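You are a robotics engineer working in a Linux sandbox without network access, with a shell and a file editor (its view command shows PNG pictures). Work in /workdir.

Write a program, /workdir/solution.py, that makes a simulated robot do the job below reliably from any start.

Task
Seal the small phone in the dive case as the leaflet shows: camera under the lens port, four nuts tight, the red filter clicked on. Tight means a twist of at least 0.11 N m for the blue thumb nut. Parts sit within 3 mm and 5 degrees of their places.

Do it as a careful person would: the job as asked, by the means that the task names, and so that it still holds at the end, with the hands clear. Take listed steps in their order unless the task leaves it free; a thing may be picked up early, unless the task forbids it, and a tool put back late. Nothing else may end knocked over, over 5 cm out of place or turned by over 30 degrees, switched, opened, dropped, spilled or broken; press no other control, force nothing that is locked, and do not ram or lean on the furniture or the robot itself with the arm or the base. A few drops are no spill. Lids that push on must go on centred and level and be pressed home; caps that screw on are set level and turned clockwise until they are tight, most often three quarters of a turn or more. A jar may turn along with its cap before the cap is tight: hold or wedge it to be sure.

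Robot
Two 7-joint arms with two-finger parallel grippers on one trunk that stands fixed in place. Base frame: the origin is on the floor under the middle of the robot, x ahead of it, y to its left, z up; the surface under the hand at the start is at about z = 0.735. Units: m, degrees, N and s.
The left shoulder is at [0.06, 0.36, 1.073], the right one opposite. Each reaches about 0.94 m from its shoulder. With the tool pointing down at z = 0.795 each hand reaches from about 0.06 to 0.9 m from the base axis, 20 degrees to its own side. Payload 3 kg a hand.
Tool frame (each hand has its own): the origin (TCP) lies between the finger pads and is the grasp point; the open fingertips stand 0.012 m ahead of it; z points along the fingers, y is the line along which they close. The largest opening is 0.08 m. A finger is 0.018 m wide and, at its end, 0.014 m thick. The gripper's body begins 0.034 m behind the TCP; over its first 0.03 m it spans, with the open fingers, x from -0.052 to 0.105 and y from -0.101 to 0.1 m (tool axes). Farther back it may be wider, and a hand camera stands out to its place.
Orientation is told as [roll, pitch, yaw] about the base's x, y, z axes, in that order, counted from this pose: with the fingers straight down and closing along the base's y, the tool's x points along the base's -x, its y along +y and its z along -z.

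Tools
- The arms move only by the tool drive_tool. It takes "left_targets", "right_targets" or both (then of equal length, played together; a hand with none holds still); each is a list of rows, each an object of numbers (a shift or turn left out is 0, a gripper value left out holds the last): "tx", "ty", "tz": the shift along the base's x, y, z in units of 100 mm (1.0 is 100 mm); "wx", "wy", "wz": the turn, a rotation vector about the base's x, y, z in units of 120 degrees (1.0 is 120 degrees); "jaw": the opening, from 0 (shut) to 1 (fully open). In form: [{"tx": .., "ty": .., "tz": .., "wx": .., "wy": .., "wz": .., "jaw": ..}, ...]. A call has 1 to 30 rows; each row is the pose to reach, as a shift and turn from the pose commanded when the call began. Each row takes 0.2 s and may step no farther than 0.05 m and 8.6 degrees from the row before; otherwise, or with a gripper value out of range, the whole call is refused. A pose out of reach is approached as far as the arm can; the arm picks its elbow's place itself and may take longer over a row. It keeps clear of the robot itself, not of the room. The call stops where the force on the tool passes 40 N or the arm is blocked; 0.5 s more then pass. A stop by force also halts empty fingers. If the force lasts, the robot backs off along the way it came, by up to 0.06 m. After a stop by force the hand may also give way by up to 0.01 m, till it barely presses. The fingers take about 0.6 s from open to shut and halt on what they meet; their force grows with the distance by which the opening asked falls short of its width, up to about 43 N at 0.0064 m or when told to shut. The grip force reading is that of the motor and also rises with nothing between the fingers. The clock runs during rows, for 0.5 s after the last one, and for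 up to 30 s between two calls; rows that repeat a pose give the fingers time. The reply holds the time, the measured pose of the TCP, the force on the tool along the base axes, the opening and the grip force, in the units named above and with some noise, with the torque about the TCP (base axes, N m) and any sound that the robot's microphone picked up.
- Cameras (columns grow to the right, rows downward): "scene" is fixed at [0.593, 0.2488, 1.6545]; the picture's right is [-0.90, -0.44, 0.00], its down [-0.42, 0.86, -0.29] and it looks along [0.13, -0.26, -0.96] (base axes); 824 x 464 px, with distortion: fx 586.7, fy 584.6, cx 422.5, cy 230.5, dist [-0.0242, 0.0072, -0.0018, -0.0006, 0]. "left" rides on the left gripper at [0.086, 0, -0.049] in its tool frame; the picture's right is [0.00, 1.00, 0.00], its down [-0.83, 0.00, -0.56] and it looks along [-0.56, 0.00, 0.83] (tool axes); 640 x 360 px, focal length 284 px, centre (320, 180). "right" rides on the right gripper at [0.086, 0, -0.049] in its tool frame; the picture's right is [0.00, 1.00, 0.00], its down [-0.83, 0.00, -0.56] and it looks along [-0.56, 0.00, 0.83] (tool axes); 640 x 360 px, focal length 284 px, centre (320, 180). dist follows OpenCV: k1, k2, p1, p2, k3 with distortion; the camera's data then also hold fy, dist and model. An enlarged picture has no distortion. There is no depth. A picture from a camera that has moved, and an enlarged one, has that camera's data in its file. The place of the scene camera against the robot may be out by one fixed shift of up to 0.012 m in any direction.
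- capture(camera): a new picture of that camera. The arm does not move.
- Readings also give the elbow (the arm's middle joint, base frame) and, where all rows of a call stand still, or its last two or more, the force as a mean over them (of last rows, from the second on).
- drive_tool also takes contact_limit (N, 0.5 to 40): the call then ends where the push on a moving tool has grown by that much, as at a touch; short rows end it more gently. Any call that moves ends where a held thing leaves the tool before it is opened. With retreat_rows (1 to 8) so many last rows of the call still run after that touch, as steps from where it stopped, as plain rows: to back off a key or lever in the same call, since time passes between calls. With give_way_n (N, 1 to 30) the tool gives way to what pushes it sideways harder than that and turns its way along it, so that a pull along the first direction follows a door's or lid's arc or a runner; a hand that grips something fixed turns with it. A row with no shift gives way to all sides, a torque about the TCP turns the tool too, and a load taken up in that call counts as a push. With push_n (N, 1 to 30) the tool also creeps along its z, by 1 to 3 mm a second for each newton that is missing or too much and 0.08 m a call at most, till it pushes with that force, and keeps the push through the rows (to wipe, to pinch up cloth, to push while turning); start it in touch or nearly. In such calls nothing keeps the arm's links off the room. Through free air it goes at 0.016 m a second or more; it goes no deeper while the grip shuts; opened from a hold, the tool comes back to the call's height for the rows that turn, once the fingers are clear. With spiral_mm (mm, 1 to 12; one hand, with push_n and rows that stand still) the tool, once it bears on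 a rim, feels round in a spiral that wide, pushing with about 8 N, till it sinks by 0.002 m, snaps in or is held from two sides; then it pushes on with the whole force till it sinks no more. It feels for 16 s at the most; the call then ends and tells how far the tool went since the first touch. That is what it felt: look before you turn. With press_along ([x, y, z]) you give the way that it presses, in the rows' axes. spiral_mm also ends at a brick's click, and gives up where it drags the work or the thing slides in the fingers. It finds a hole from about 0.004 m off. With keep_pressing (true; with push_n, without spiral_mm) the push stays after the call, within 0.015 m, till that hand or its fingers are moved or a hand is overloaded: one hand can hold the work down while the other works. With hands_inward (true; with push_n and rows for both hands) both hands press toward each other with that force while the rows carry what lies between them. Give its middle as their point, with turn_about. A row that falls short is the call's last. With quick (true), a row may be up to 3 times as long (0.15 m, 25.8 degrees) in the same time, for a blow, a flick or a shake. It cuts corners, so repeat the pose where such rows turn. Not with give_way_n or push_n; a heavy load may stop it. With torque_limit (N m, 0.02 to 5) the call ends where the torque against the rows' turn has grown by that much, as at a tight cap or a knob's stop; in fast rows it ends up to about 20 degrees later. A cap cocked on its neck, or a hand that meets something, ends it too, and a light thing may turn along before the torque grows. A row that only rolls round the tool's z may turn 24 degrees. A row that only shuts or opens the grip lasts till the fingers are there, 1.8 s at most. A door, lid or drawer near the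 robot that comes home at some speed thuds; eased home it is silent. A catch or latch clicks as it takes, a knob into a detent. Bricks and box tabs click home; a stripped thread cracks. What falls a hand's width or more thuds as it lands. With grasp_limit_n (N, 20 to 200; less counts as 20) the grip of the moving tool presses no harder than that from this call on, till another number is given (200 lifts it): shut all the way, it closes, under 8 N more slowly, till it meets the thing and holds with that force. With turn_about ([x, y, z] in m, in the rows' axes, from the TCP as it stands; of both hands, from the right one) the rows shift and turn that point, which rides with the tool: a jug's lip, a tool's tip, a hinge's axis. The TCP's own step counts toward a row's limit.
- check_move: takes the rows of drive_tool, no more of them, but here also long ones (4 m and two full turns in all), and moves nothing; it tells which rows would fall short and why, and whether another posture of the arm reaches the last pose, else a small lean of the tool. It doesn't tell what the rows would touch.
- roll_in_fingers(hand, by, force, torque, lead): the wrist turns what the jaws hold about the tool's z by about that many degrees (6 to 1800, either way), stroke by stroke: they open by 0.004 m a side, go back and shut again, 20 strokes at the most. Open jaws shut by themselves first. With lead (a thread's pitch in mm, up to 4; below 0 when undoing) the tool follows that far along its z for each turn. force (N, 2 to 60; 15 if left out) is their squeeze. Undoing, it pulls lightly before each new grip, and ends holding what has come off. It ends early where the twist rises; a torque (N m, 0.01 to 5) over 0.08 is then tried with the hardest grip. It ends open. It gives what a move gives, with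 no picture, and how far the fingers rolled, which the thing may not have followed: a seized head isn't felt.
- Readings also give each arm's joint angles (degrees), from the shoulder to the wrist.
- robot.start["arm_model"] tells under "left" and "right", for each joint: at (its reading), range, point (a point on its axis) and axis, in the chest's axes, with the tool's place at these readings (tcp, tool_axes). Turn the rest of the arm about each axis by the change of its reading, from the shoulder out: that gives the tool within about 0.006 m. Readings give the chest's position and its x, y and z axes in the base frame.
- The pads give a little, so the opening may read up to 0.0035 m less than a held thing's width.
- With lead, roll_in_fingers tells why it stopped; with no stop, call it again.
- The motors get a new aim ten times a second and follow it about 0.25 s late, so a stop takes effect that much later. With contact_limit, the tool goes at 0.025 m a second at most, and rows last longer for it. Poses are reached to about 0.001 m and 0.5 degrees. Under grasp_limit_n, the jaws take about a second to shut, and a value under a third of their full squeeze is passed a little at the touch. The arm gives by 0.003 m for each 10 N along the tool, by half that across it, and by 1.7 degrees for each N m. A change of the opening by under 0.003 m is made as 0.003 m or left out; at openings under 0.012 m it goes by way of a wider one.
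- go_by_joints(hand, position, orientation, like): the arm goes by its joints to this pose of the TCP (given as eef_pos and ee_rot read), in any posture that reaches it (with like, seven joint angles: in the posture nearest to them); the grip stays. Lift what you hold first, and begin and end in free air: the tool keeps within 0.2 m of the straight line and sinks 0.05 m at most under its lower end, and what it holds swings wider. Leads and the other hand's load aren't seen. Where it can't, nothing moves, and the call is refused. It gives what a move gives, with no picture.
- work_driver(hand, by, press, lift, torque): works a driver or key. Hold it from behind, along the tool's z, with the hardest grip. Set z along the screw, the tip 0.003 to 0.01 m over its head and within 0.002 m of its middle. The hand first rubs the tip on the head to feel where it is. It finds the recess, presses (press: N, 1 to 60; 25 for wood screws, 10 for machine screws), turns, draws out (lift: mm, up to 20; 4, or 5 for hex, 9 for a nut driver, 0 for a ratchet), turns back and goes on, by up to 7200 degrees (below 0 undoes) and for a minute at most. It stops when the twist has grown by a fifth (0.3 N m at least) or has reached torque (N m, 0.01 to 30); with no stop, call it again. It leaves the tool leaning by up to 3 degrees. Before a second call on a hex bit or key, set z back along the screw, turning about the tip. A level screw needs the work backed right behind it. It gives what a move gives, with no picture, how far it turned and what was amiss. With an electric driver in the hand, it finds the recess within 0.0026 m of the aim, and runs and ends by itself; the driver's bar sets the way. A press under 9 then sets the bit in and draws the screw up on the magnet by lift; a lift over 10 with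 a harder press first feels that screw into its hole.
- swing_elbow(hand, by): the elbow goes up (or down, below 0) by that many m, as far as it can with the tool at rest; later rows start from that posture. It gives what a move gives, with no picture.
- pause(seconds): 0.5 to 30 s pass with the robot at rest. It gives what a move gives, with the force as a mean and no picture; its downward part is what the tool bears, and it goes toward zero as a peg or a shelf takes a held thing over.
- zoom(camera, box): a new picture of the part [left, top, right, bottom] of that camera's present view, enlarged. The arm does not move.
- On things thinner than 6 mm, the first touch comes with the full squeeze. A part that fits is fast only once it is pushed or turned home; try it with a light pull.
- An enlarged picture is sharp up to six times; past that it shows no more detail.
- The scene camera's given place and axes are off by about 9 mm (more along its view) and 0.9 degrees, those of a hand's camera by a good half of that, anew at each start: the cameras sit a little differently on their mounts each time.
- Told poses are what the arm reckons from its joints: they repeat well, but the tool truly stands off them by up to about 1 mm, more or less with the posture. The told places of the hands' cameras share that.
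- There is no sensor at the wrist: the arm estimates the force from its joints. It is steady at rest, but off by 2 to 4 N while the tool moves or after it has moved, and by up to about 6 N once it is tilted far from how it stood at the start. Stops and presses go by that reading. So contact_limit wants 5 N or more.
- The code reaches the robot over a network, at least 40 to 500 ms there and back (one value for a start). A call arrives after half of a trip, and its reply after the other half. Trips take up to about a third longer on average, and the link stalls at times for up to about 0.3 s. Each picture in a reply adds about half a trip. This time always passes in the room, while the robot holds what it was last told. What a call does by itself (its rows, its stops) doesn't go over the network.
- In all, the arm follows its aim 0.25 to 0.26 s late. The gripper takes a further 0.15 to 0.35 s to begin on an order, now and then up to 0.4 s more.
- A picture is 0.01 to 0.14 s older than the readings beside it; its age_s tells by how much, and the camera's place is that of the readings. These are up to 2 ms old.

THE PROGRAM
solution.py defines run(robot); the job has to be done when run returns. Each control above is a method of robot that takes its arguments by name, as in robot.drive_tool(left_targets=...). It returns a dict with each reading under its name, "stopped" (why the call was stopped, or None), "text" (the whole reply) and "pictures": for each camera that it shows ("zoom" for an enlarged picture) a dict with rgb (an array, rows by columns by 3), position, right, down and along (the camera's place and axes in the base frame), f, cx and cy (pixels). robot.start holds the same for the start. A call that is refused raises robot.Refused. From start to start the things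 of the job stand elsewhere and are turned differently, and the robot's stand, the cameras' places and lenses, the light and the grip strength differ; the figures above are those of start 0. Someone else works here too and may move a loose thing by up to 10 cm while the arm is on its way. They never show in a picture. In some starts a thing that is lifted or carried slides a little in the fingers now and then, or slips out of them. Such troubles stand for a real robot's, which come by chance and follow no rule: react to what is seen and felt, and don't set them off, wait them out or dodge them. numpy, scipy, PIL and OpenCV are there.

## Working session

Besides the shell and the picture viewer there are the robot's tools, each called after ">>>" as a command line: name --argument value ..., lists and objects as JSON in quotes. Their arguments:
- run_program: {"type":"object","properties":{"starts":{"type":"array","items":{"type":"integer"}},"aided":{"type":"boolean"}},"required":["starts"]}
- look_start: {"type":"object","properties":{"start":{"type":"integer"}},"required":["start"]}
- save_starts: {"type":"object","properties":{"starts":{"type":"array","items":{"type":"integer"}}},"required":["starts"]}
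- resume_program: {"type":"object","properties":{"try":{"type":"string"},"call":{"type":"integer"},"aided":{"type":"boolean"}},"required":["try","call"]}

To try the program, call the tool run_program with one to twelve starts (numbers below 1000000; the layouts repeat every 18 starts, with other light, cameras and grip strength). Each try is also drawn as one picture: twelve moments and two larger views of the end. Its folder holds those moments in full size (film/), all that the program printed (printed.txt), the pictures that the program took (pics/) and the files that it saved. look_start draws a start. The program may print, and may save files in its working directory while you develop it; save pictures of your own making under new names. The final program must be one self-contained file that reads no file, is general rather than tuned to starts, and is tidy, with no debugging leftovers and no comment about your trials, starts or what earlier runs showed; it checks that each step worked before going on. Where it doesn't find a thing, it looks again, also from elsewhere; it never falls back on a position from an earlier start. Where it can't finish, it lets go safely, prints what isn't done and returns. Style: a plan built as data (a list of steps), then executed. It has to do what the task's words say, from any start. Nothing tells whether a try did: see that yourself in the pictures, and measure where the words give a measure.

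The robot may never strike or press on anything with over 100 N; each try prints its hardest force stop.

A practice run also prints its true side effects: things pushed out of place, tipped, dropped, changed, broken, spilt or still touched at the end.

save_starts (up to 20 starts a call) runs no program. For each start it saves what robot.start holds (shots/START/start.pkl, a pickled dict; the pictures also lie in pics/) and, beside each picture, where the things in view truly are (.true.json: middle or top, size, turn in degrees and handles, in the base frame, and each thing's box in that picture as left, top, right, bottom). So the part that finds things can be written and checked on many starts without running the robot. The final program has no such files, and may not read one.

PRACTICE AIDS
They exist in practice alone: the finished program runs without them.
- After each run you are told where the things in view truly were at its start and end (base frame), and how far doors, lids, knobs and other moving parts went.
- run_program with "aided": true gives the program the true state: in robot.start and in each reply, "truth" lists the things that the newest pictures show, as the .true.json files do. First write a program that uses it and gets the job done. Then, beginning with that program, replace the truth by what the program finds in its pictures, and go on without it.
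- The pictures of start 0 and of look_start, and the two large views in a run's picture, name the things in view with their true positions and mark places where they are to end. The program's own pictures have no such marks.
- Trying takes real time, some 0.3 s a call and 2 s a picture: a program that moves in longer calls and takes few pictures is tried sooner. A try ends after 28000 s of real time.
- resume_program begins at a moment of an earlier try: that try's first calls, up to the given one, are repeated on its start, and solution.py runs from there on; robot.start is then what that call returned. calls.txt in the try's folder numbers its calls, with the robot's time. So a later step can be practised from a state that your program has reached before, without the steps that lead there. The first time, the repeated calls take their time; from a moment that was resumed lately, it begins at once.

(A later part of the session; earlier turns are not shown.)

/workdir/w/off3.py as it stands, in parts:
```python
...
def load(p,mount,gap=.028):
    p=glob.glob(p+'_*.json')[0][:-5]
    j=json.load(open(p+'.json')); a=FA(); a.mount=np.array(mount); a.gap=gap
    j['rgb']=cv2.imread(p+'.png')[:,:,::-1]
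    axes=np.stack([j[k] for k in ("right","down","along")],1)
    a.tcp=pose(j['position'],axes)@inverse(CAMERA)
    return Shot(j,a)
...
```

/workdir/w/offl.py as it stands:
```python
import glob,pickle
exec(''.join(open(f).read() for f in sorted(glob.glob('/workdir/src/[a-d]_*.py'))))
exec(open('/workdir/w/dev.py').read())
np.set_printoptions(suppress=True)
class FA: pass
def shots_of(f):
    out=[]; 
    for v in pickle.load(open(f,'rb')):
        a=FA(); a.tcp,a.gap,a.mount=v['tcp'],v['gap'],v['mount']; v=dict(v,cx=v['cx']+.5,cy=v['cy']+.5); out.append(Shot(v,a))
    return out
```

```bash
cd /workdir; cut -c1-250 runs/026_start9/printed.txt
```

```text
[    0.0 c0 p0] == 0 find the housing  (real 0 s, table 735.0)
[   17.5 c15 p6]   board q 0.59
[   17.5 c15 p6]   board [ 689.9 -142.7  735. ] yaw -0.5 tilt 0.0 | housing [ 558. -173.]; phone [765. -76.]; lid [ 706. -312.]; nut [577.  64.]; nut [615.  50.]; nut [623. -21.]; nut [830. -47.]; filter [549. 122.]
[   17.5 c15 p6] == 1 calibrate the cameras  (real 10 s, table 735.0)
[   34.8 c33 p12]   fit housing q 0.93 [ 559.3 -177.2  740.7] yaw 86.9 tilt 0.2 | d [ 1.1 -3.9 -0.3] [-5.45  2.79 -9.42  0.02  0.06  0.01]
[   54.5 c48 p15]    elbow left [ 8.1 42.  38.1] [0.3102 0.2732 1.264 ] -> [21.6 36.8 22.8] [0.281  0.2381 1.2801]
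[   54.5 c50 p16]    check: left hand would fall short: row 3 (row 3: the arm would meet the other arm; short by 0.006 m and 4.0 degrees; no clear posture reaches the last pose from here; it does with the tool turned by [-10.0, 
[   54.5 c51 p16]    check: left hand would fall short: row 3 (row 3: the arm would meet the other arm; short by 0.006 m and 4.0 degrees; no clear posture reaches the last pose from here; it does with the tool turned by [-10.0, 
[   60.2 c57 p18]   fit housing q 0.92 [ 558.4 -176.6  741.6] yaw 86.7 tilt 0.2 | d [-0.9  0.7  0.9] [ 0.15 -3.74 -0.63 -0.37 -0.46  0.04]
[   60.2 c57 p18] == 2 find the parts  (real 30 s, table 735.0)
[   80.1 c71 p24]   board q 0.75
[   80.1 c71 p24]   board [ 691.9 -144.7  735. ] yaw 0.1 tilt 0.0 | housing [ 558. -177.]; phone [767. -79.]; lid [ 709. -320.]; nut [577.  63.]; nut [621. -23.]; nut [616.  49.]; nut [832. -51.]; filter [549. 120.]
[   80.1 c71 p24] == 3 bring the housing within reach of both hands  (real 41 s, table 735.0)
[   88.4 c77 p26]   fit housing q 0.95 [ 559.3 -176.8  740.6] yaw 87.0 tilt 0.3 | d [ 0.9 -0.3 -1. ] 
[   95.2 c83 p28]   fit housing q 0.89 [ 559.2 -176.9  740.7] yaw 87.0 tilt 0.2 | d [-0.  -0.1  0.1] 
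[   97.0 c86 p29]   fit housing q 0.93 [ 558.3 -177.4  741. ] yaw 87.1 tilt 0.2 | d [-0.9 -0.4  0.3] 
[  101.3 c88 p29]    feel right 16.0 short 0.0 F [-0.5 -1.2  1.2] gap 0.0325
[  104.3 c90 p29]   grasp housing right cost 5.0 final False lean 0 yaw -3 stretch 0.432 open 33 gap 20.6 grip 27.0 held [ 0.1 72.5 21.7] 0
[  114.1 c95 p29]    feel right 24.0 short 7.9 F [-0.9 -0.3 -0.8] gap 0.0206
[  117.2 c97 p29]   put housing [421.7   4.9 735. ] yaw -179.7 tilt 0.0 lean 0
[  130.1 c106 p31]   fit housing q 0.56 [422.    4.1 734.9] yaw 180.0 tilt 0.2 | d [ 0.3 -0.9 -0.1] 
[  130.1 c106 p31] == 4 calibrate the cameras at the place of work  (real 61 s, table 735.0)
[  146.6 c124 p37]   fit housing q 0.79 [421.9   3.8 736.2] yaw -179.6 tilt 0.2 | d [-0.1 -0.2  1.4] [-1.69 -2.73 -1.32 -0.23  0.1  -0.1 ]
[  166.3 c139 p40]    elbow right [-4.2  8.5 43.3] [ 0.17   -0.311   1.3769] -> [-4.1  8.5 43.2] [ 0.17   -0.311   1.3769]
[  167.4 c142 p41]    elbow right [-4.1  8.5 43.2] [ 0.17   -0.311   1.3769] -> [-4.1  8.5 43.2] [ 0.17   -0.311   1.3769]
[  174.3 c147 p42]    elbow right [ 3.2 19.2 39.7] [ 0.2212 -0.298   1.3501] -> [16.7 16.4 26.7] [ 0.203  -0.279   1.3551]
[  174.3 c148 p43]   fit housing q 0.91 [422.8   3.6 734.4] yaw -179.8 tilt 0.1 | d [ 0.9 -0.3 -1.9] [-5.03  3.23 -9.43  0.17 -0.05  0.07]
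[  174.3 c148 p43] == 5 lay the phone in, camera at the port's end  (real 79 s, table 734.9)
[  181.4 c154 p45]   fit phone q 0.49 [765.9 -78.8 740.4] yaw -81.1 tilt 0.3 | d [-0.6  0.5 -0.6] 
Setback at 'lay the phone in, camera at the port's end': the phone is not seen where it should be
[  203.4 c170 p51]   board q 0.95
[  203.4 c170 p51]   board [ 691.5 -143.8  734.9] yaw -0.1 tilt 0.0 | housing [423.   4.]; phone [767. -78.]; lid [ 709. -319.]; nut [616.  49.]; nut [622. -22.]; nut [577.  63.]; nut [833. -49.]; filter [550. 121.]
[  216.3 c178 p53]   fit housing q 0.53 [421.8   3.8 734.9] yaw -179.4 tilt 0.4 | d [-1.   0.2  0.6] 
[  221.3 c180 p53]    rest left [ 26.2 -31.1 -27.2 157.6 -17.6  51.7  13.4] -> [ -1.  -28.1   1.1 158.1   0.5  49.8  -0.6] 0.4
[  228.7 c186 p55]   fit phone q 0.49 [766.1 -78.7 740.6] yaw -81.2 tilt 0.5 | d [-1.1 -1.  -0.3] 
Setback at 'lay the phone in, camera at the port's end': the phone is not seen where it should be
[  250.7 c202 p61]   board q 0.93
[  250.7 c202 p61]   board [ 691.1 -144.1  734.9] yaw -0.0 tilt 0.0 | housing [422.   4.]; phone [766. -78.]; lid [ 708. -318.]; nut [577.  63.]; nut [616.  49.]; nut [622. -22.]; nut [832. -50.]; filter [551. 120.]
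[  261.4 c209 p63]   fit housing q 0.75 [422.    3.7 735.6] yaw -179.6 tilt 0.2 | d [ 0.3 -0.1  0.7] 
[  266.4 c211 p63]    rest left [ 25.  -30.5 -25.8 157.4 -16.2  51.9  12.8] -> [ -1.  -28.    1.1 158.2   0.5  49.6  -0.2] 0.5
[  273.8 c217 p65]   fit phone q 0.55 [766.1 -78.7 740.4] yaw -81.0 tilt 0.1 | d [-0.4 -0.6 -0.5] 
[  278.2 c221 p66]   fit phone q 0.87 [766.2 -78.8 740. ] yaw -80.9 tilt 0.2 | d [ 0.1 -0.1 -0.5] 
[  282.5 c223 p66]    feel right 16.0 short 0.0 F [-0.5 -0.7  3.8] gap 0.0679
[  286.0 c225 p66]   grasp phone right cost 0.7 final True lean 0 yaw 99 stretch 0.681 open 68 gap 55.7 grip 26.8 held [ 0.2  0.  14. ] 0
[  291.3 c229 p67]   fit phone q 0.94 [423.2   2.5 774.6] yaw -179.4 tilt 0.3 | d [ 1.2 -0.6  0.2] 
[  291.3 c230 p68]   fit housing q 0.67 [422.5   3.7 734.4] yaw -179.8 tilt 0.2 | d [ 0.4 -0.  -1.3] 
[  296.1 c232 p68]    feel right 18.0 short 0.0 F [-1.5 -0.7  4.1] gap 0.0557
[  310.2 c244 p72]   fit housing q 0.97 [422.7   3.7 734.4] yaw -179.8 tilt 0.0 | d [ 0.3 -0.   0. ] 
[  310.2 c244 p72]   fit phone q 0.79 [422.7   4.4 738. ] yaw 179.9 tilt 0.9 | d [ 0.3  0.7 -0.4] 
[  310.2 c244 p72]   measured phone [-0.  -0.7  3.6] yaw -0.3 tilt 0.9
[  310.2 c244 p72] == 6 put the lid on, port over the camera  (real 132 s, table 734.9)
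[  317.3 c250 p74]   fit lid q 1.00 [ 721.5 -338.8  740.6] yaw -56.7 tilt 0.4 | d [ 13.4 -20.5  -0.3] 
[  321.6 c253 p75]   fit lid q 1.00 [ 721.6 -338.9  740.9] yaw -56.7 tilt 0.1 | d [ 0.1 -0.2  0.2] 
[  325.8 c255 p75]    feel right 16.0 short 0.0 F [-0.4 -0.8  0.3] gap 0.0275
[  328.8 c257 p75]   grasp lid right cost 0.2 final True lean 0 yaw 123 stretch 0.582 open 28 gap 15.7 grip 26.5 held [ 2.7  0.  19.5] 0
[  331.5 c259 p75]    drive_tool ['stopped in row 6 (right hand): the held thing left the tool; the commanded pose is now the measured one']
Setback at 'put the lid on, port over the camera': the lid slipped out of the fingers
[  353.0 c275 p81]   board q 0.94
[  353.0 c275 p81]   board [ 690.9 -144.1  734.9] yaw -0.0 tilt 0.0 | housing [423.   4.]; phone [423.   4.]; lid [ 654. -244.]; nut [577.  63.]; nut [616.  49.]; nut [622. -22.]; nut [831. -49.]; filter [550. 121.]
[  366.0 c283 p83]   fit housing q 0.74 [422.1   4.  735.5] yaw -179.5 tilt 0.4 | d [-0.7  0.3  1.1] 
[  376.8 c291 p85]   fit lid q 1.00 [ 657.8 -267.7  740.4] yaw -81.6 tilt 0.6 | d [  3.7 -23.8  -0.5] 
[  380.3 c294 p86]   fit lid q 1.00 [ 657.8 -268.   740.8] yaw -81.4 tilt 0.1 | d [-0.1 -0.3  0.4] 
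[  384.5 c296 p86]    feel right 16.0 short 0.0 F [-0.3  0.7 -0.1] gap 0.0281
[  387.5 c298 p86]   grasp lid right cost -0.1 final True lean 0 yaw 98 stretch 0.528 open 28 gap 15.7 grip 27.3 held [ 2.7  0.  19.1] 0
[  392.9 c302 p87]   fit lid q 1.00 [423.3   2.6 779.4] yaw -179.8 tilt 0.3 | d [ 1.1 -0.9  0. ] 
[  392.9 c303 p88]   fit housing q 0.81 [422.2   3.7 734.8] yaw -179.8 tilt 0.2 | d [ 0.1 -0.3 -0.7] 
[  398.7 c306 p88]    feel right 20.0 short 0.0 F [-2.1 -2.4  5.9] gap 0.0157
[  411.9 c317 p92]   fit housing q 0.94 [422.4   3.6 734.7] yaw -179.8 tilt 0.0 | d [ 0.2 -0.1 -0.1] 
[  411.9 c317 p92]   fit lid q 1.00 [422.5   4.9 750.8] yaw -179.6 tilt 1.2 | d [0.4 1.2 0. ] 
[  411.9 c317 p92]   measured lid [-0.1 -1.3 16.2] yaw 0.2 tilt 1.2
[  411.9 c317 p92] == 7 set nut 1 on its stud  (real 172 s, table 734.9)
[  424.4 c325 p94]   fit nut q 0.94 [575.1  62.5 747.9] yaw -179.5 tilt 3.2 | d [-1.7 -0.4  1.5] 
[  426.8 c329 p95]   fit nut q 0.93 [575.3  61.8 747.9] yaw -179.6 tilt 0.0 | d [ 0.2 -0.7  0. ] 
[  432.1 c332 p95]    feel left 16.0 short 0.0 F [-1.3  2.1  0. ] gap 0.0302
[  435.0 c334 p95]   grasp nut left cost 0.0 final True lean 0 yaw -30 stretch 0.519 open 30 gap 16.5 grip 27.1 held [0.2 0.  8.9] 0
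[  438.8 c337 p96]   fit nut q 1.00 [348.6 -35.7 811.8] yaw -29.7 tilt 2.5 | d [ 0.  -0.3  1.2] 
[  438.8 c338 p97]   fit housing q 0.82 [421.9   4.  737. ] yaw -179.6 tilt 0.3 | d [-0.5  0.4  2.4] 
[  442.9 c340 p97]    feel left 10.5 short 2.2 F [0.1 0.1 0.4] gap 0.0162
[  453.5 c350 p101]   fit housing q 0.91 [421.9   4.2 736.8] yaw -179.8 tilt 0.6 | d [-0.   0.2 -0.3] 
[  453.5 c350 p101]   fit nut q 0.86 [348.4 -34.2 767.3] yaw -177.9 tilt 4.9 | d [-0.6  0.3 -0.5] 
[  453.5 c350 p101]   measured nut [73.6 38.1 30.5] yaw 1.8 tilt 4.9
[  453.5 c350 p101] == 8 screw nut 1 down  (real 189 s, table 734.9)
[  463.8 c355 p102]   fit housing q 0.64 [422.1   3.5 734.3] yaw 179.9 tilt 0.4 | d [ 0.3 -0.7 -2.5] 
[  468.3 c357 p102]    feel right 14.0 short 0.0 F [-1.   1.7  1.1] gap 0.0275
[  509.1 c358 p102]    roll_in_fingers ['fingers rolled: 760.0', 'strokes: 5']
[  517.2 c362 p103]   fit housing q 0.83 [420.7   2.6 733.6] yaw 179.7 tilt 0.8 | d [-1.4 -1.  -0.7] 
[  521.7 c364 p103]    feel right 14.0 short 0.0 F [ 0.1 -0.6  0.1] gap 0.0273
[  563.9 c365 p103]    roll_in_fingers ['fingers rolled: 760.0', 'strokes: 5']
[  572.0 c369 p104]   fit housing q 0.94 [419.7   1.2 733.6] yaw -180.0 tilt 0.8 | d [-1.1 -1.4 -0.1] 
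[  576.3 c371 p104]    feel right 14.0 short 0.0 F [-1.  -0.2 -0.8] gap 0.0273
[  623.9 c372 p104]    roll_in_fingers ['fingers rolled: 568.0', 'strokes: 6', 'stopped: the twist at the wrist rose to the torque asked for']
[  632.2 c377 p104]    elbow right [11.9  9.1 33.7] [ 0.166  -0.2911  1.374 ] -> [11.9  9.1 33.7] [ 0.166  -0.2911  1.374 ]
[  633.3 c381 p106]    elbow right [11.9  9.1 33.7] [ 0.166  -0.2911  1.374 ] -> [11.9  9.1 33.7] [ 0.166  -0.2911  1.374 ]
[  636.5 c384 p108]   fit housing q 0.96 [419.9  -2.3 734.2] yaw 179.4 tilt 0.2 | d [ 0.2 -3.5  0.6] 
[  636.5 c384 p108]   fit nut q 0.98 [346.4 -39.5 760.5] yaw 103.2 tilt 0.1 | d [ 0.4 -2.2  1.9] 
[  636.5 c384 p108]   measured nut [73.1 38.  26.3] yaw -76.2 tilt 0.1
[  636.5 c384 p108] == 9 set nut 2 on its stud  (real 290 s, table 734.9)
[  648.6 c392 p110]   fit nut q 0.94 [614.2  48.2 747.6] yaw 138.8 tilt 4.8 | d [-1.4 -0.5  1.2] 
[  654.2 c396 p111]   fit nut q 0.00 [614.2  48.2 747.6] yaw 138.8 tilt 0.0 | d [0. 0. 0.] 
Setback at 'set nut 2 on its stud': the nut is not seen where it should be
[  675.2 c411 p117]   board q 0.96
[  675.2 c411 p117]   board [ 691.2 -144.1  734.9] yaw -0.0 tilt 0.0 | housing [420.  -2.]; phone [420.  -2.]; lid [420.  -1.]; nut [346. -39.]; nut [710.  80.]; nut [622. -22.]; nut [832. -50.]; filter [550. 121.]
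[  685.6 c418 p119]   fit housing q 0.89 [419.7  -2.2 734.7] yaw 179.5 tilt 0.2 | d [-0.2  0.1  0.5] 
[  693.9 c424 p121]   fit nut q 1.00 [621.  -22.8 745.9] yaw 155.3 tilt 0.3 | d [-0.7 -0.8 -0.5] 
[  697.5 c428 p122]   fit nut q 0.95 [620.8 -23.  745.9] yaw 154.5 tilt 0.0 | d [-0.2 -0.2  0. ] 
[  701.7 c430 p122]    feel right 16.0 short 0.0 F [-0.7  0.5 -0.2] gap 0.0302
[  704.7 c432 p122]   grasp nut right cost -0.6 final True lean 0 yaw 80 stretch 0.578 open 30 gap 17.1 grip 26.7 held [0.2 0.  8.9] 0
[  709.0 c435 p123]   fit nut q 1.00 [493.3  34.8 811.3] yaw 163.9 tilt 1.0 | d [-0.3 -0.1  0.7] 
[  709.0 c436 p124]   fit housing q 0.92 [419.5  -2.  734.3] yaw 179.4 tilt 0.2 | d [-0.2  0.2 -0.4] 
[  713.0 c438 p124]    feel right 10.5 short 4.4 F [-1.1  0.3 -1.9] gap 0.0171
[  714.9 c439 p124]    press 8 {} moved [ 0.4  0.2 -2.4] 
[  724.4 c449 p128]   fit housing q 0.89 [420.5  -1.9 734. ] yaw 179.3 tilt 0.2 | d [ 1.1  0.1 -0.3] 
[  724.4 c449 p128]   fit nut q 0.98 [494.   35.2 765.1] yaw 173.4 tilt 0.5 | d [ 1.  -0.  -0.3] 
[  724.4 c449 p128]   measured nut [-73.  -38.   31.1] yaw -5.8 tilt 0.5
[  724.4 c449 p128] == 10 screw nut 2 down  (real 329 s, table 734.9)
[  732.4 c453 p129]   fit housing q 0.98 [420.2  -2.  736.4] yaw 179.3 tilt 0.1 | d [-0.3 -0.1  2.4] 
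[  736.7 c455 p129]    feel left 14.0 short 0.0 F [-1.2  1.1  2. ] gap 0.0281
[  777.3 c456 p129]    roll_in_fingers ['fingers rolled: 760.0', 'strokes: 5']
[  780.0 c458 p129]    elbow left [-12.1  40.5  46.1] [0.316  0.3542 1.276 ] -> [19.5 28.9 15.6] [0.2621 0.2648 1.3111]
[  786.9 c461 p130]   fit housing q 0.97 [420.1  -1.1 736.4] yaw 179.4 tilt 0.1 | d [-0.1  0.9 -0. ] 
[  792.2 c464 p130]    feel left 14.0 short 0.0 F [-2.1  2.1  1.6] gap 0.0273
[  832.8 c465 p130]    roll_in_fingers ['fingers rolled: 760.0', 'strokes: 5']
[  835.6 c467 p130]    elbow left [-5.7 36.2 39.4] [0.302  0.3321 1.2901] -> [32.2 27.4  4.1] [0.2419 0.2391 1.316 ]
[  843.8 c470 p130]    elbow left [ 77.9  31.3 -38.7] [0.156  0.1559 1.3091] -> [ 59.7  25.9 -21.4] [0.1912 0.196  1.3239]
[  843.8 c471 p131]   fit housing q 0.99 [418.1  -1.3 736.4] yaw 179.7 tilt 0.2 | d [-1.9 -0.2  0. ] 
[  848.1 c473 p131]    feel left 14.0 short 0.0 F [0.7 1.5 0.5] gap 0.0273
[  893.2 c474 p131]    roll_in_fingers ['fingers rolled: 614.0', 'strokes: 6', 'stopped: the twist at the wrist rose to the torque asked for']
[  897.6 c478 p131]    elbow left [ 0.7 23.8 33.1] [0.2501 0.3131 1.3343] -> [14.7 21.1 19.8] [0.2331 0.2858 1.3402]
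[  901.1 c484 p135]   fit housing q 0.86 [415.9  -1.4 736. ] yaw 179.2 tilt 0.2 | d [-2.3 -0.1 -0.4] 
[  901.1 c484 p135]   fit nut q 0.89 [489.5  36.1 762.6] yaw -121.2 tilt 2.2 | d [-1.9 -0.3  0.1] 
[  901.1 c484 p135]   measured nut [-73.  -38.5  26.6] yaw 59.5 tilt 2.2
[  901.1 c484 p135] == 11 set nut 3 on its stud  (real 410 s, table 734.9)
[  908.1 c490 p137]   fit nut q 0.90 [707.2  79.2 748. ] yaw 84.8 tilt 1.6 | d [-2.6 -1.1  1.6] 
[  911.7 c494 p138]   fit nut q 1.00 [707.4  78.8 748. ] yaw 86.3 tilt 0.0 | d [ 0.2 -0.4 -0. ] 
[  916.0 c496 p138]    feel left 16.0 short 0.0 F [-1.4  2.3  1.4] gap 0.0302
[  918.9 c498 p138]   grasp nut left cost 0.0 final True lean 0 yaw -65 stretch 0.627 open 30 gap 17.1 grip 27.1 held [0.1 0.  9.1] 0
[  921.5 c500 p138]    drive_tool ['stopped in row 4 (left hand): the held thing left the tool; the commanded pose is now the measured one']
Setback at 'set nut 3 on its stud': the nut slipped out of the fingers
[  943.1 c516 p144]   board q 0.95
[  943.1 c516 p144]   board [ 690.9 -144.1  734.9] yaw 0.0 tilt 0.0 | housing [416.  -1.]; phone [416.  -1.]; lid [416.  -0.]; nut [342. -38.]; nut [489.  36.]; nut [671.  59.]; nut [832. -49.]; filter [549. 122.]
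[  952.0 c522 p146]   fit housing q 0.93 [416.5  -1.3 734.7] yaw 179.1 tilt 0.4 | d [ 0.6  0.1 -1.3] 
[  963.2 c530 p148]   fit nut q 1.00 [669.3  58.2 747.8] yaw 77.7 tilt 0.4 | d [-2.1 -1.1  1.4] 
[  967.1 c534 p149]   fit nut q 0.99 [668.7  58.7 747.8] yaw 78.4 tilt 0.0 | d [-0.6  0.4 -0. ] 
[  972.3 c537 p149]    feel left 16.0 short 0.0 F [-1.1  0.   1.7] gap 0.0299
[  975.3 c539 p149]   grasp nut left cost -0.7 final True lean 0 yaw -102 stretch 0.602 open 30 gap 17.1 grip 26.3 held [1.  0.  8.7] 0
[  978.8 c542 p150]   fit nut q 0.97 [488.4 -39.3 811.9] yaw -166.0 tilt 2.4 | d [-0.5  0.8  1.3] 
[  978.8 c543 p151]   fit housing q 0.86 [415.4  -0.9 736.2] yaw 179.4 tilt 0.2 | d [-1.1  0.4  1.5] 
[  983.1 c545 p151]    feel left 10.5 short 2.6 F [-1.3  1.7  1.4] gap 0.0171
[  992.0 c555 p155]   fit housing q 0.87 [415.9  -1.4 736.4] yaw 179.2 tilt 0.3 | d [ 0.5 -0.5  0.2] 
[  992.0 c555 p155]   fit nut q 0.90 [488.4 -40.3 767.5] yaw 177.3 tilt 4.8 | d [ 0.4 -0.7 -0.1] 
[  992.0 c555 p155]   measured nut [-73.   37.8  31.1] yaw -1.9 tilt 4.8
[  992.0 c555 p155] == 12 screw nut 3 down  (real 445 s, table 734.9)
[ 1002.1 c560 p156]   fit housing q 0.91 [417.1  -2.  735.1] yaw 179.1 tilt 0.1 | d [ 1.2 -0.6 -1.3] 
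[ 1006.5 c562 p156]    feel right 14.0 short 0.0 F [ 0.1 -0.8  1.1] gap 0.0281
[ 1047.2 c563 p156]    roll_in_fingers ['fingers rolled: 760.0', 'strokes: 5']
[ 1055.3 c567 p157]   fit housing q 0.92 [417.8  -3.8 735. ] yaw 177.6 tilt 0.1 | d [ 0.7 -1.7 -0.1] 
[ 1060.5 c570 p157]    feel right 14.0 short 0.0 F [-0.7  1.2  0.7] gap 0.0281
[ 1101.2 c571 p157]    roll_in_fingers ['fingers rolled: 760.0', 'strokes: 5']
[ 1109.6 c575 p158]   fit housing q 0.91 [418.5  -6.2 735.1] yaw 175.8 tilt 0.1 | d [ 0.7 -2.4  0.1] 
[ 1113.9 c577 p158]    feel right 14.0 short 0.0 F [-2.1  1.  -0.4] gap 0.0284
[ 1169.2 c578 p158]    roll_in_fingers ['fingers rolled: 643.0', 'strokes: 8', 'stopped: the twist at the wrist rose to the torque asked for']
[ 1175.6 c582 p158]    elbow right [-0.2 22.5 32.8] [ 0.245  -0.3158  1.339 ] -> [15.  19.8 18.6] [ 0.2281 -0.2879  1.344 ]
[ 1179.0 c588 p162]   fit housing q 0.93 [417.9  -6.2 734.6] yaw 175.2 tilt 0.1 | d [-0.6  0.  -0.5] 
[ 1179.0 c588 p162]   fit nut q 1.00 [487.4 -50.  760.5] yaw 122.2 tilt 0.9 | d [-1.3 -0.8 -0.8] 
[ 1179.0 c588 p162]   measured nut [-72.9  37.9  25.9] yaw -53.0 tilt 0.9
[ 1179.0 c588 p162] == 13 set nut 4 on its stud  (real 538 s, table 734.9)
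[ 1187.0 c594 p164]   fit nut q 0.96 [833.9 -51.  743. ] yaw 37.4 tilt 23.7 | d [ 1.6 -1.8 -3.4] 
[ 1194.6 c599 p165]   fit nut q 0.77 [834.1 -51.1 742.9] yaw 37.4 tilt 23.7 | d [ 0.2 -0.1 -0.1] 
[ 1198.9 c601 p165]    feel right 16.0 short 0.0 F [ 0.3 -1.2 -1.3] gap 0.0284
[ 1202.0 c603 p165]   grasp nut right cost 8.4 final False lean 37 yaw 183 stretch 0.673 open 30 gap 16.2 grip 26.9 held [-6.6 -0.   9.7] 60
[ 1208.5 c607 p165]    elbow right [ 83.9  52.9 -54.8] [ 0.1569 -0.088   1.226 ] -> [ 42.9  34.3 -10.7] [ 0.25   -0.2038  1.2879]
[ 1209.6 c608 p165]    drive_tool ['stopped in row 3 (right hand): the held thing left the tool; the commanded pose is now the measured one']
Setback at 'set nut 4 on its stud': the nut slipped out of the fingers
[ 1234.9 c626 p171]   board q 0.96
[ 1234.9 c626 p171]   board [ 691.3 -144.   734.9] yaw -0.0 tilt 0.0 | housing [418.  -6.]; phone [418.  -5.]; lid [418.  -5.]; nut [342. -38.]; nut [494.  26.]; nut [487. -50.]; nut [ 600. -113.]; filter [548. 121.]
[ 1246.0 c633 p173]   fit housing q 0.95 [418.   -6.2 734.6] yaw 175.2 tilt 0.1 | d [ 0.1 -0.  -0.1] 
[ 1253.5 c639 p175]   fit nut q 0.92 [ 599.3 -112.8  745.4] yaw 10.4 tilt 4.4 | d [-0.5 -0.2 -1. ] 
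[ 1256.7 c643 p176]   fit nut q 1.00 [ 599.5 -113.   745.4] yaw 9.8 tilt 0.0 | d [ 0.1 -0.2  0. ] 
[ 1260.9 c645 p176]    feel right 16.0 short 0.0 F [0.  1.3 0.5] gap 0.0299
[ 1263.8 c647 p176]   grasp nut right cost -0.7 final True lean 0 yaw 40 stretch 0.518 open 30 gap 17.1 grip 26.9 held [0.4 0.  8.7] 0
[ 1267.6 c650 p177]   fit nut q 0.98 [349.2  37.  811.4] yaw 25.3 tilt 0.8 | d [ 0.7 -0.6  0.8] 
[ 1267.6 c651 p178]   fit housing q 0.98 [417.8  -5.9 734.7] yaw 175.2 tilt 0.3 | d [-0.2  0.4  0.1] 
[ 1271.9 c653 p178]    feel right 10.5 short 1.7 F [0.5 0.  0.7] gap 0.0171
[ 1279.7 c658 p178]    elbow right [13.2 17.  37.4] [ 0.1992 -0.2758  1.356 ] -> [13.2 17.  37.4] [ 0.1992 -0.2758  1.356 ]
[ 1280.9 c662 p180]    elbow right [13.2 17.  37.4] [ 0.1992 -0.2758  1.356 ] -> [13.2 17.  37.4] [ 0.1992 -0.2758  1.356 ]
[ 1284.1 c665 p182]   fit housing q 0.94 [417.5  -6.3 734.4] yaw 175.2 tilt 0.4 | d [-0.3 -0.5 -0.3] 
[ 1284.1 c665 p182]   fit nut q 0.91 [347.8  37.5 765.5] yaw 147.9 tilt 4.6 | d [-0.3 -0.5 -0.2] 
[ 1284.1 c665 p182]   measured nut [ 73.1 -37.8  31.1] yaw -27.3 tilt 4.6
[ 1284.1 c665 p182] == 14 screw nut 4 down  (real 601 s, table 734.9)
[ 1291.9 c669 p183]   fit housing q 0.81 [417.1  -6.  736.6] yaw 175.5 tilt 0.3 | d [-0.3  0.4  2.3] 
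[ 1297.2 c672 p183]    feel left 14.0 short 0.0 F [0.  2.1 2.5] gap 0.0281
[ 1337.8 c673 p183]    roll_in_fingers ['fingers rolled: 760.0', 'strokes: 5']
[ 1340.4 c675 p183]    elbow left [-13.3  30.2  51.2] [0.273  0.344  1.3199] -> [14.2 19.6 27.5] [0.22   0.28   1.3461]
[ 1347.3 c678 p184]   fit housing q 0.77 [415.8  -4.1 736.7] yaw 174.3 tilt 0.3 | d [-1.3  1.8  0.1] 
[ 1351.6 c680 p184]    feel left 14.0 short 0.0 F [-0.7  2.1  0.1] gap 0.0273
[ 1392.3 c681 p184]    roll_in_fingers ['fingers rolled: 760.0', 'strokes: 5']
[ 1394.8 c683 p184]    elbow left [-5.5 25.6 44.2] [0.254  0.321  1.3319] -> [12.  19.9 29.1] [0.223  0.284  1.3459]
[ 1401.7 c686 p185]   fit housing q 0.83 [414.1  -2.8 736.6] yaw 173.8 tilt 0.4 | d [-1.7  1.3 -0.2] 
[ 1406.0 c688 p185]    feel left 14.0 short 0.0 F [-2.5 -0.1  0.3] gap 0.0264
[ 1451.1 c689 p185]    roll_in_fingers ['fingers rolled: 624.0', 'strokes: 6', 'stopped: the twist at the wrist rose to the torque asked for']
[ 1454.6 c693 p185]    elbow left [-13.9  11.7  56.8] [0.1821 0.3188 1.3731] -> [-13.8  11.7  56.8] [0.1821 0.3188 1.3731]
[ 1455.7 c697 p187]    elbow left [-13.8  11.7  56.8] [0.1821 0.3188 1.3731] -> [-13.8  11.7  56.8] [0.1821 0.3188 1.3731]
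[ 1458.9 c700 p189]   fit housing q 0.94 [413.2  -0.6 736.5] yaw 173.0 tilt 0.6 | d [-1.   2.3 -0.1] 
[ 1458.9 c700 p189]   fit nut q 0.82 [344.9  46.  762.2] yaw -174.4 tilt 1.7 | d [-0.6  3.5 -0.8] 
[ 1458.9 c700 p189]   measured nut [ 73.4 -37.9  25.8] yaw 12.6 tilt 1.7
[ 1458.9 c700 p189] == 15 tighten nuts 1 and 2  (real 717 s, table 734.9)
[ 1464.6 c702 p189]    elbow left [-3.2 31.8 38.6] [0.2842 0.3209 1.308 ] -> [14.9 26.3 21.2] [0.254 0.277 1.322]
[ 1464.6 c703 p190]   fit housing q 0.89 [412.1  -0.3 736.3] yaw 172.8 tilt 0.1 | d [-1.1  0.2 -0.2] 
[ 1474.0 c708 p191]   fit housing q 0.95 [413.5  -1.5 734.9] yaw 172.6 tilt 0.2 | d [ 1.4 -1.2 -1.4] 
[ 1477.3 c710 p191]    elbow right [ 97.1  25.3 -42. ] [ 0.0911 -0.1641  1.3321] -> [ 97.2  25.3 -42.1] [ 0.0911 -0.1641  1.333 ]
[ 1481.0 c712 p191]    feel right 14.0 short 0.0 F [ 0.3  0.9 -1.4] gap 0.0281
[ 1492.5 c717 p191]    feel left 14.0 short 0.0 F [0.6 0.5 2.2] gap 0.0264
[ 1509.5 c721 p191]    roll_in_fingers ['fingers rolled: 2.0', 'strokes: 2', 'stopped: the twist at the wrist rose to the torque asked for']
[ 1532.7 c728 p191]    roll_in_fingers ['fingers rolled: 27.0', 'strokes: 2', 'stopped: the twist at the wrist rose to the torque asked for']
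[ 1557.0 c735 p191]    roll_in_fingers ['fingers rolled: 45.0', 'strokes: 2']
[ 1580.1 c742 p191]    roll_in_fingers ['fingers rolled: 28.0', 'strokes: 2', 'stopped: the twist at the wrist rose to the torque asked for']
[ 1603.7 c748 p191]    roll_in_fingers ['fingers rolled: 45.0', 'strokes: 2']
[ 1626.1 c756 p191]    roll_in_fingers ['fingers rolled: 2.0', 'strokes: 2', 'stopped: the twist at the wrist rose to the torque asked for']
[ 1650.0 c764 p191]    roll_in_fingers ['fingers rolled: 29.0', 'strokes: 2', 'stopped: the twist at the wrist rose to the torque asked for']
[ 1669.6 c770 p191]    roll_in_fingers ['fingers rolled: 1.0', 'strokes: 2', 'stopped: the twist at the wrist rose to the torque asked for']
[ 1688.9 c775 p191]    roll_in_fingers ['fingers rolled: 1.0', 'strokes: 2', 'stopped: the twist at the wrist rose to the torque asked for']
[ 1710.4 c782 p191]    roll_in_fingers ['fingers rolled: 10.0', 'strokes: 2', 'stopped: the twist at the wrist rose to the torque asked for']
[ 1731.3 c788 p191]    roll_in_fingers ['fingers rolled: 14.0', 'strokes: 2', 'stopped: the twist at the wrist rose to the torque asked for']
[ 1741.4 c793 p191] == 16 tighten nuts 3 and 4  (real 903 s, table 734.9)
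[ 1742.3 c794 p191]    elbow right [12.2  9.  38.3] [ 0.1601 -0.2861  1.3751] -> [12.3  9.  38.3] [ 0.1601 -0.2861  1.3751]
[ 1745.3 c795 p191]    drive_tool ['right hand out of reach, approached as far as the arm can: row 6 (row 6: joint 5, 6 at its end (1 is at the shoulder); short by 0.']
Setback at 'tighten nuts 3 and 4': the right arm stopped: out of reach
[ 1746.7 c796 p191]    elbow left [-25.7  28.3  45.4] [0.2659 0.394  1.3241] -> [-1.3 21.4 21.8] [0.2469 0.334  1.339 ]
[ 1754.8 c800 p191]    elbow right [-80.5   9.4  98.9] [ 0.1469 -0.385   1.3871] -> [-80.5   9.4  98.9] [ 0.1469 -0.385   1.3871]
[ 1755.6 c801 p191]    drive_tool ['right hand out of reach, approached as far as the arm can: row 1 (row 1: joint 5, 6 at its end (1 is at the shoulder); short by 0.']
Setback at 'tighten nuts 3 and 4': the right arm stopped: out of reach
[ 1757.5 c803 p191]    elbow right [-80.4   9.3  98.5] [ 0.1469 -0.385   1.3871] -> [-80.4   9.3  98.5] [ 0.1469 -0.385   1.3871]
[ 1758.2 c804 p191]    drive_tool ['right hand out of reach, approached as far as the arm can: row 1 (row 1: joint 5, 6 at its end (1 is at the shoulder); short by 0.']
Setback at 'tighten nuts 3 and 4': the right arm stopped: out of reach
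[ 1760.1 c806 p191]    elbow right [-81.7   9.7  99.5] [ 0.146  -0.3878  1.3869] -> [-81.7   9.7  99.5] [ 0.146  -0.3878  1.3869]
[ 1760.8 c807 p191]    drive_tool ['right hand out of reach, approached as far as the arm can: row 1 (row 1: joint 5, 6 at its end (1 is at the shoulder); short by 0.']
Setback at 'tighten nuts 3 and 4': the right arm stopped: out of reach
[ 1762.7 c809 p191]    elbow right [-81.6   9.6  99.1] [ 0.146  -0.3878  1.3869] -> [-81.6   9.7  99.1] [ 0.146  -0.3878  1.3869]
[ 1763.5 c810 p191]    drive_tool ['right hand out of reach, approached as far as the arm can: row 1 (row 1: joint 5, 6 at its end (1 is at the shoulder); short by 0.']
Setback at 'tighten nuts 3 and 4': the right arm stopped: out of reach
[ 1765.3 c812 p191]    elbow right [-82.4  10.   99.6] [ 0.1459 -0.3901  1.3868] -> [-82.4  10.   99.6] [ 0.1459 -0.3901  1.3868]
[ 1766.1 c813 p191]    drive_tool ['right hand out of reach, approached as far as the arm can: row 1 (row 1: joint 5, 6 at its end (1 is at the shoulder); short by 0.']
The hands are not clear: the right arm stopped: out of reach
Not done: tighten nuts 3 and 4; set the filter on the port; click the filter on; draw the hands back
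[ 1766.1 c813 p191] end real 911 s
```

```bash
cd /workdir; echo == 12; sed -n 1,48p runs/026_start12/printed.txt | cut -c1-230; echo == 1; sed -n 146,170p runs/026_start1/printed.txt | cut -c1-260
```

```text
== 12
[    0.0 c0 p0] == 0 find the housing  (real 0 s, table 735.0)
[   21.9 c14 p6]   board q 0.60
Setback at 'find the housing': the housing is not to be seen
[   48.4 c29 p12]   board q 0.59
Setback at 'find the housing': the housing is not to be seen
[   74.7 c44 p18]   board q 0.51
[   74.7 c44 p18]   board [628.2  13.7 735. ] yaw -2.9 tilt 0.0 | housing [550.  15.]; phone [543. 222.]; lid [ 627. -165.]; nut [705.  14.]; nut [641. 202.]; nut [772.  31.]; nut [770. 276.]; filter [671. 261.]
[   98.5 c58 p24]   board q 0.59
[   98.5 c58 p24]   board [627.2  13.7 735. ] yaw -2.9 tilt 0.0 | housing [550.  15.]; phone [542. 222.]; lid [ 627. -168.]; nut [640. 201.]; nut [704.  13.]; nut [772.  31.]; nut [768. 271.]; filter [668. 259.]
[   98.5 c58 p24] == 1 calibrate the cameras  (real 40 s, table 735.0)
[  120.6 c71 p27]    elbow left [-7.7 20.1 36.4] [0.236  0.3351 1.3469] -> [10.9 17.2 19.1] [0.22   0.3022 1.3521]
[  129.0 c78 p30]   fit housing q 0.96 [547.   11.8 741.6] yaw 145.2 tilt 0.2 | d [-2.7 -2.7  0.6] [-3.57 -3.26 -1.91 -0.58  0.04 -0.17]
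[  155.8 c93 p33]    elbow right [-3.4 21.6 34.6] [ 0.242  -0.3238  1.3418] -> [14.  18.7 18.2] [ 0.2242 -0.2919  1.3468]
[  164.2 c100 p36]   fit housing q 0.96 [546.6  11.6 740.1] yaw 145.0 tilt 0.3 | d [-0.4 -0.3 -1.5] [ 4.22 -2.96  7.81 -0.62 -0.3   0.18]
[  164.2 c100 p36] == 2 find the parts  (real 63 s, table 734.6)
[  193.9 c116 p42]   board q 0.81
[  193.9 c116 p42]   board [629.7   8.6 734.6] yaw -3.1 tilt 0.0 | housing [547.  12.]; phone [544. 220.]; lid [ 629. -167.]; nut [642. 199.]; nut [706.  11.]; nut [774.  28.]; nut [771. 271.]; filter [671. 257.]
[  193.9 c116 p42] == 3 bring the housing within reach of both hands  (real 73 s, table 734.6)
[  209.4 c124 p44]   fit housing q 0.88 [546.8  11.7 741.5] yaw 145.2 tilt 0.2 | d [0.2 0.2 1.4] 
[  209.4 c124 p44] == 4 calibrate the cameras at the place of work  (real 78 s, table 734.6)
[  233.5 c142 p50]   fit housing q 0.93 [547.1  11.8 741.5] yaw 145.4 tilt 0.2 | d [0.3 0.  0. ] [-3.86 -3.02 -1.88 -0.51  0.18 -0.32]
[  259.6 c156 p53]    elbow right [-13.   24.9  43.5] [ 0.255  -0.3469  1.3341] -> [-6.7 22.8 37.8] [ 0.2471 -0.3309  1.3389]
[  262.1 c159 p54]    elbow right [-6.7 22.8 37.8] [ 0.2471 -0.3309  1.3389] -> [ 3.8 20.3 28. ] [ 0.235  -0.31    1.3439]
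[  271.7 c164 p55]    elbow right [ 7.5 31.3 30.8] [ 0.2769 -0.2891  1.3058] -> [17.2 28.9 20.4] [ 0.262  -0.2672  1.312 ]
[  271.7 c165 p56]   fit housing q 0.97 [546.6  11.5 740.6] yaw 145.3 tilt 0.3 | d [-0.4 -0.3 -0.9] [ 3.63 -2.63  7.45 -0.58 -0.13 -0.01]
[  271.7 c165 p56] == 5 lay the phone in, camera at the port's end  (real 99 s, table 734.8)
[  290.4 c174 p58]   fit phone q 1.00 [544.2 221.6 741.8] yaw -83.9 tilt 0.3 | d [-0.2  1.4  1.2] 
[  295.9 c178 p59]   fit phone q 1.00 [544.  221.6 742. ] yaw -83.9 tilt 0.1 | d [-0.2  0.   0.2] 
[  301.5 c180 p59]    feel left 16.0 short 0.0 F [1.4 0.2 2.6] gap 0.0678
[  305.6 c182 p59]   grasp phone left cost 1.1 final True lean 0 yaw -84 stretch 0.430 open 68 gap 55.4 grip 26.9 held [ 0.   0.  14.2] 0
[  313.1 c186 p60]   fit phone q 1.00 [547.   11.8 779.7] yaw 145.2 tilt 0.2 | d [ 0.2 -0.2 -0.1] 
[  313.1 c187 p61]   fit housing q 0.73 [547.   12.1 741.7] yaw 145.4 tilt 0.1 | d [0.4 0.7 1.1] 
[  321.2 c190 p61]    feel left 18.0 short 0.0 F [0.2 1.  0.9] gap 0.0554
[  335.7 c201 p65]   fit housing q 0.91 [547.1  11.8 741.6] yaw 145.5 tilt 0.2 | d [ 0.1 -0.3 -0.2] 
[  335.7 c201 p65]   fit phone q 1.00 [547.8  12.  745.6] yaw 145.5 tilt 0.4 | d [ 0.8 -0.1 -0.1] 
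[  335.7 c201 p65]   measured phone [-0.4 -0.6  4. ] yaw 0.0 tilt 0.4
[  335.7 c201 p65] == 6 put the lid on, port over the camera  (real 121 s, table 734.8)
[  352.3 c209 p67]   fit lid q 1.00 [ 630.5 -189.4  740.4] yaw -82.8 tilt 0.2 | d [  1.6 -22.6  -0.1] 
[  357.0 c212 p68]   fit lid q 0.00 [ 630.5 -189.4  740.4] yaw -82.8 tilt 0.0 | d [0. 0. 0.] 
Setback at 'put the lid on, port over the camera': the lid is not seen where it should be
[  384.5 c227 p74]   board q 0.78
[  384.5 c227 p74]   board [628.4   9.  734.8] yaw -3.1 tilt 0.0 | housing [547.  12.]; phone [548.  12.]; lid [ 677. -142.]; nut [705.  12.]; nut [773.  29.]; nut [641. 200.]; nut [769. 272.]; filter [669. 258.]
[  400.7 c235 p76]   fit housing q 0.98 [547.   11.8 741.8] yaw 145.4 tilt 0.1 | d [-0.1  0.1  0.3] 
[  406.9 c237 p76]    rest left [ 24.9 -30.4 -25.7 157.4 -16.1  51.8  12.7] -> [ -0.8 -27.9   1.  158.1   0.3  49.7  -0.1] 0.1
[  417.2 c243 p78]   fit lid q 1.00 [ 678.1 -164.   740.8] yaw -82.3 tilt 0.2 | d [  1.4 -22.4  -0. ] 
[  422.0 c246 p79]   fit lid q 1.00 [ 677.8 -163.6  740.3] yaw -82.3 tilt 0.2 | d [-0.3  0.4 -0.5] 
[  429.1 c249 p79]    feel right 16.0 short 0.0 F [-0.1  0.1  1.7] gap 0.0274
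[  432.7 c251 p79]   grasp lid right cost 0.5 final True lean 0 yaw 98 stretch 0.571 open 28 gap 15.7 grip 26.5 held [ 2.9  0.  18.7] 0
== 1
[ 1082.9 c470 p121] == 14 screw nut 4 down  (real 458 s, table 735.1)
[ 1094.9 c475 p122]   fit housing q 0.96 [462.6 -57.1 734.7] yaw -1.0 tilt 0.1 | d [ 0.4  0.7 -1.1] 
[ 1099.7 c477 p122]    feel right 14.0 short 0.0 F [-1.3 -0.2  1.3] gap 0.0263
[ 1140.3 c478 p122]    roll_in_fingers ['fingers rolled: 760.0', 'strokes: 5']
[ 1140.3 c479 p122]    check: right hand would fall short: row 7 (row 7: joint 7 at its end (1 is at the shoulder); short by 0.003 m and 104.0 degrees; another posture of the arm reaches the last pose)
[ 1140.3 c480 p122]    check: right hand would fall short: row 7 (row 7: joint 7 at its end (1 is at the shoulder); short by 0.003 m and 101.0 degrees; another posture of the arm reaches the last pose)
[ 1140.3 c481 p122]    check: right hand would fall short: row 8 (row 8: joint 7 at its end (1 is at the shoulder); short by 0.003 m and 97.0 degrees; another posture of the arm reaches the last pose)
[ 1140.3 c482 p122]    check: right hand would fall short: row 8 (row 8: joint 7 at its end (1 is at the shoulder); short by 0.002 m and 93.0 degrees; another posture of the arm reaches the last pose)
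[ 1140.3 c483 p122]    check: right hand would fall short: row 7 (row 7: joint 7 at its end (1 is at the shoulder); short by 0.005 m and 102.0 degrees; another posture of the arm reaches the last pose)
[ 1140.3 c484 p122]    check: right hand would fall short: row 8 (row 8: joint 7 at its end (1 is at the shoulder); short by 0.002 m and 88.0 degrees; another posture of the arm reaches the last pose)
Setback at 'screw nut 4 down': the right camera cannot get to see the nut
[ 1170.7 c505 p130]   board q 0.98
[ 1170.7 c505 p130]   board [740.6 -46.3 735.1] yaw 0.7 tilt 0.0 | housing [463. -57.]; phone [463. -57.]; lid [463. -57.]; nut [536. -20.]; nut [389. -94.]; nut [390. -18.]; nut [535. -96.]; filter [641. 216.]
[ 1183.8 c513 p132]   fit housing q 0.96 [462.1 -56.5 734.5] yaw -1.0 tilt 0.0 | d [-0.5  0.7 -0.2] 
[ 1188.3 c515 p133]   fit housing q 0.90 [462.3 -56.8 734.7] yaw -0.8 tilt 0.1 | d [ 0.2 -0.3  0.2] 
[ 1193.2 c517 p133]    feel right 14.0 short 0.0 F [-0.3  0.4  0.7] gap 0.0281
[ 1233.8 c518 p133]    roll_in_fingers ['fingers rolled: 760.0', 'strokes: 5']
[ 1233.8 c519 p133]    check: right hand would fall short: row 7, 8 (row 7: joint 7 at its end (1 is at the shoulder); short by 0.003 m and 116.0 degrees; another posture of the arm reaches the last pose)
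[ 1233.8 c520 p133]    check: right hand would fall short: row 7, 8 (row 7: joint 7 at its end (1 is at the shoulder); short by 0.003 m and 114.0 degrees; another posture of the arm reaches the last pose)
[ 1233.8 c521 p133]    check: right hand would fall short: row 7, 8 (row 7: joint 7 at its end (1 is at the shoulder); short by 0.003 m and 110.0 degrees; another posture of the arm reaches the last pose)
[ 1233.8 c522 p133]    check: right hand would fall short: row 7, 8 (row 7: joint 7 at its end (1 is at the shoulder); short by 0.003 m and 108.0 degrees; another posture of the arm reaches the last pose)
[ 1233.8 c523 p133]    check: right hand would fall short: row 7, 8 (row 7: joint 2, 7 at its end (1 is at the shoulder); short by 0.005 m and 114.0 degrees; another posture of the arm reaches the last pose)
[ 1233.8 c524 p133]    check: right hand would fall short: row 7, 8 (row 7: joint 7 at its end (1 is at the shoulder); short by 0.003 m and 103.0 degrees; another posture of the arm reaches the last pose)
Setback at 'screw nut 4 down': the right camera cannot get to see the nut
[ 1264.8 c545 p141]   board q 0.97
```

```bash
cd /workdir; cat w/fk.py | head -60; python - <<'E'
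import pickle,numpy as np
s=pickle.load(open('shots/0/start.pkl','rb'))
print(s.keys())
import pprint; pprint.pprint(s['arm_model'],width=200)
E
```

```text
from offl import *
D='../runs/009_start7/'
for nm,P,col,r0,h0,ns in (('nut',[.5322,.0719,.74613],'blue',9,11,(12,)),('filter',[.52316,.16329,.74734],'red',17.5,13,(14,15,16,18,20))):
    shots=shots_of(D+nm+'.pkl'); vs=[(s,silhouette(s,col,knob(r0,h0,.8,12)+P)) for s in shots]
    for n in ns:
        best=[]
        for ph in np.arange(3)*120/n:
            T=level(P,ph)
            def res(x):
                pts=place(nudged(T,x),knob(r0+x[6]*1e3,h0+x[7]*1e3,.8+x[8]*1e3,n))
                return np.concatenate([((s.project(pts)@FAN.T).max(0)-e)[fr]*dist(s.eye[:3,3],P)/s.f for s,(e,fr) in vs])
            x=solve(res,np.r_[FREE,.001,.001,.001],.1e-3,None,12); best.append((abs(res(x)).mean()*1e3,show(nudged(T,x)),(x[6:]*1e3).round(2)))
        print(nm,n,min(best,key=lambda b:b[0]))
for i in range(3):
    s=shots_of(D+f'hand{i}.pkl')[0]; im=s.rgb[:,:,::-1].astype(np.uint8).copy(); im=cv2.resize(im,None,fx=2,fy=2,interpolation=cv2.INTER_CUBIC)
    for a in np.arange(-.12,.121,.02):
        u=s.project([[.5+a,-.1,.93],[.5+a,-.1,1.07]])*2; cv2.line(im,*[tuple(q.astype(int).tolist()) for q in u],(255,0,255),1); cv2.putText(im,f'{a*1e3:.0f}',tuple(u[0].astype(int).tolist()),0,.4,(0,0,255))
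    for b in np.arange(-.02,.121,.02):
        u=s.project([[.38,-.1,.9495+b],[.62,-.1,.9495+b]])*2; cv2.line(im,*[tuple(q.astype(int).tolist()) for q in u],(255,0,255),1); cv2.putText(im,f'{b*1e3:.0f}',tuple(u[0].astype(int).tolist()),0,.4,(0,0,255))
    cv2.imwrite(f'hand{i}.png',im)
dict_keys(['stopped', 'text', 'time_s', 'left_eef_pos', 'left_ee_rot', 'left_ft_force', 'left_moment', 'left_finger_gap', 'left_grip_force', 'left_joint angles', 'left_elbow', 'right_eef_pos', 'right_ee_rot', 'right_ft_force', 'right_moment', 'right_finger_gap', 'right_grip_force', 'right_joint angles', 'right_elbow', 'chest position', 'chest axes', 'pictures', 'arm_model'])
{'left': {'at': [4.45, -4.33, 5.18, 127.06, 0.47, 57.22, 9.4],
          'axis': [[0.0, 0.0, -1.0], [0.0776, 0.997, 0.0], [0.0753, -0.0059, -0.9971], [0.1671, 0.9859, 0.0068], [-0.8299, 0.1369, 0.5409], [0.1626, 0.9867, -0.0001], [-0.0006, 0.0002, 1.0]],
          'point': [[0.06, 0.36, 0.0], [0.06, 0.36, 0.0], [0.0362, 0.3619, 0.3151], [0.1173, 0.3481, 0.3213], [0.4799, 0.2876, 0.183], [0.4799, 0.2876, 0.183], [0.5668, 0.2733, 0.076]],
          'range': [[-164.0, 164.0], [-99.0, 99.0], [-164.0, 164.0], [6.0, 174.0], [-164.0, 164.0], [-33.0, 179.0], [-209.0, 119.0]],
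          'slides': [False, False, False, False, False, False, False],
          'tcp': [0.5668, 0.2732, -0.024],
          'tool_axes': [[-1.0, -0.0006, -0.0006], [-0.0006, 1.0, -0.0002], [0.0006, -0.0002, -1.0]]},
 'right': {'at': [11.76, -7.99, 5.92, 128.83, 1.23, 59.12, 17.28],
           'axis': [[0.0, 0.0, 1.0], [-0.2038, 0.979, 0.0], [-0.136, -0.0283, 0.9903], [-0.3026, 0.953, -0.0143], [0.8202, 0.2527, -0.5132], [-0.2921, 0.9564, 0.0041], [-0.0012, 0.0039, -1.0]],
           'point': [[0.06, -0.36, 0.0], [0.06, -0.36, 0.0], [0.017, -0.3689, 0.3129], [0.0948, -0.3441, 0.3243], [0.4498, -0.2332, 0.1981], [0.4498, -0.2332, 0.1981], [0.5339, -0.2071, 0.0911]],
           'range': [[-164.0, 164.0], [-99.0, 99.0], [-164.0, 164.0], [6.0, 174.0], [-164.0, 164.0], [-33.0, 179.0], [-209.0, 119.0]],
           'slides': [False, False, False, False, False, False, False],
           'tcp': [0.5338, -0.2067, -0.0089],
           'tool_axes': [[-1.0, 0.0052, 0.0012], [0.0052, 1.0, 0.0039], [-0.0012, 0.0039, -1.0]]}}
```

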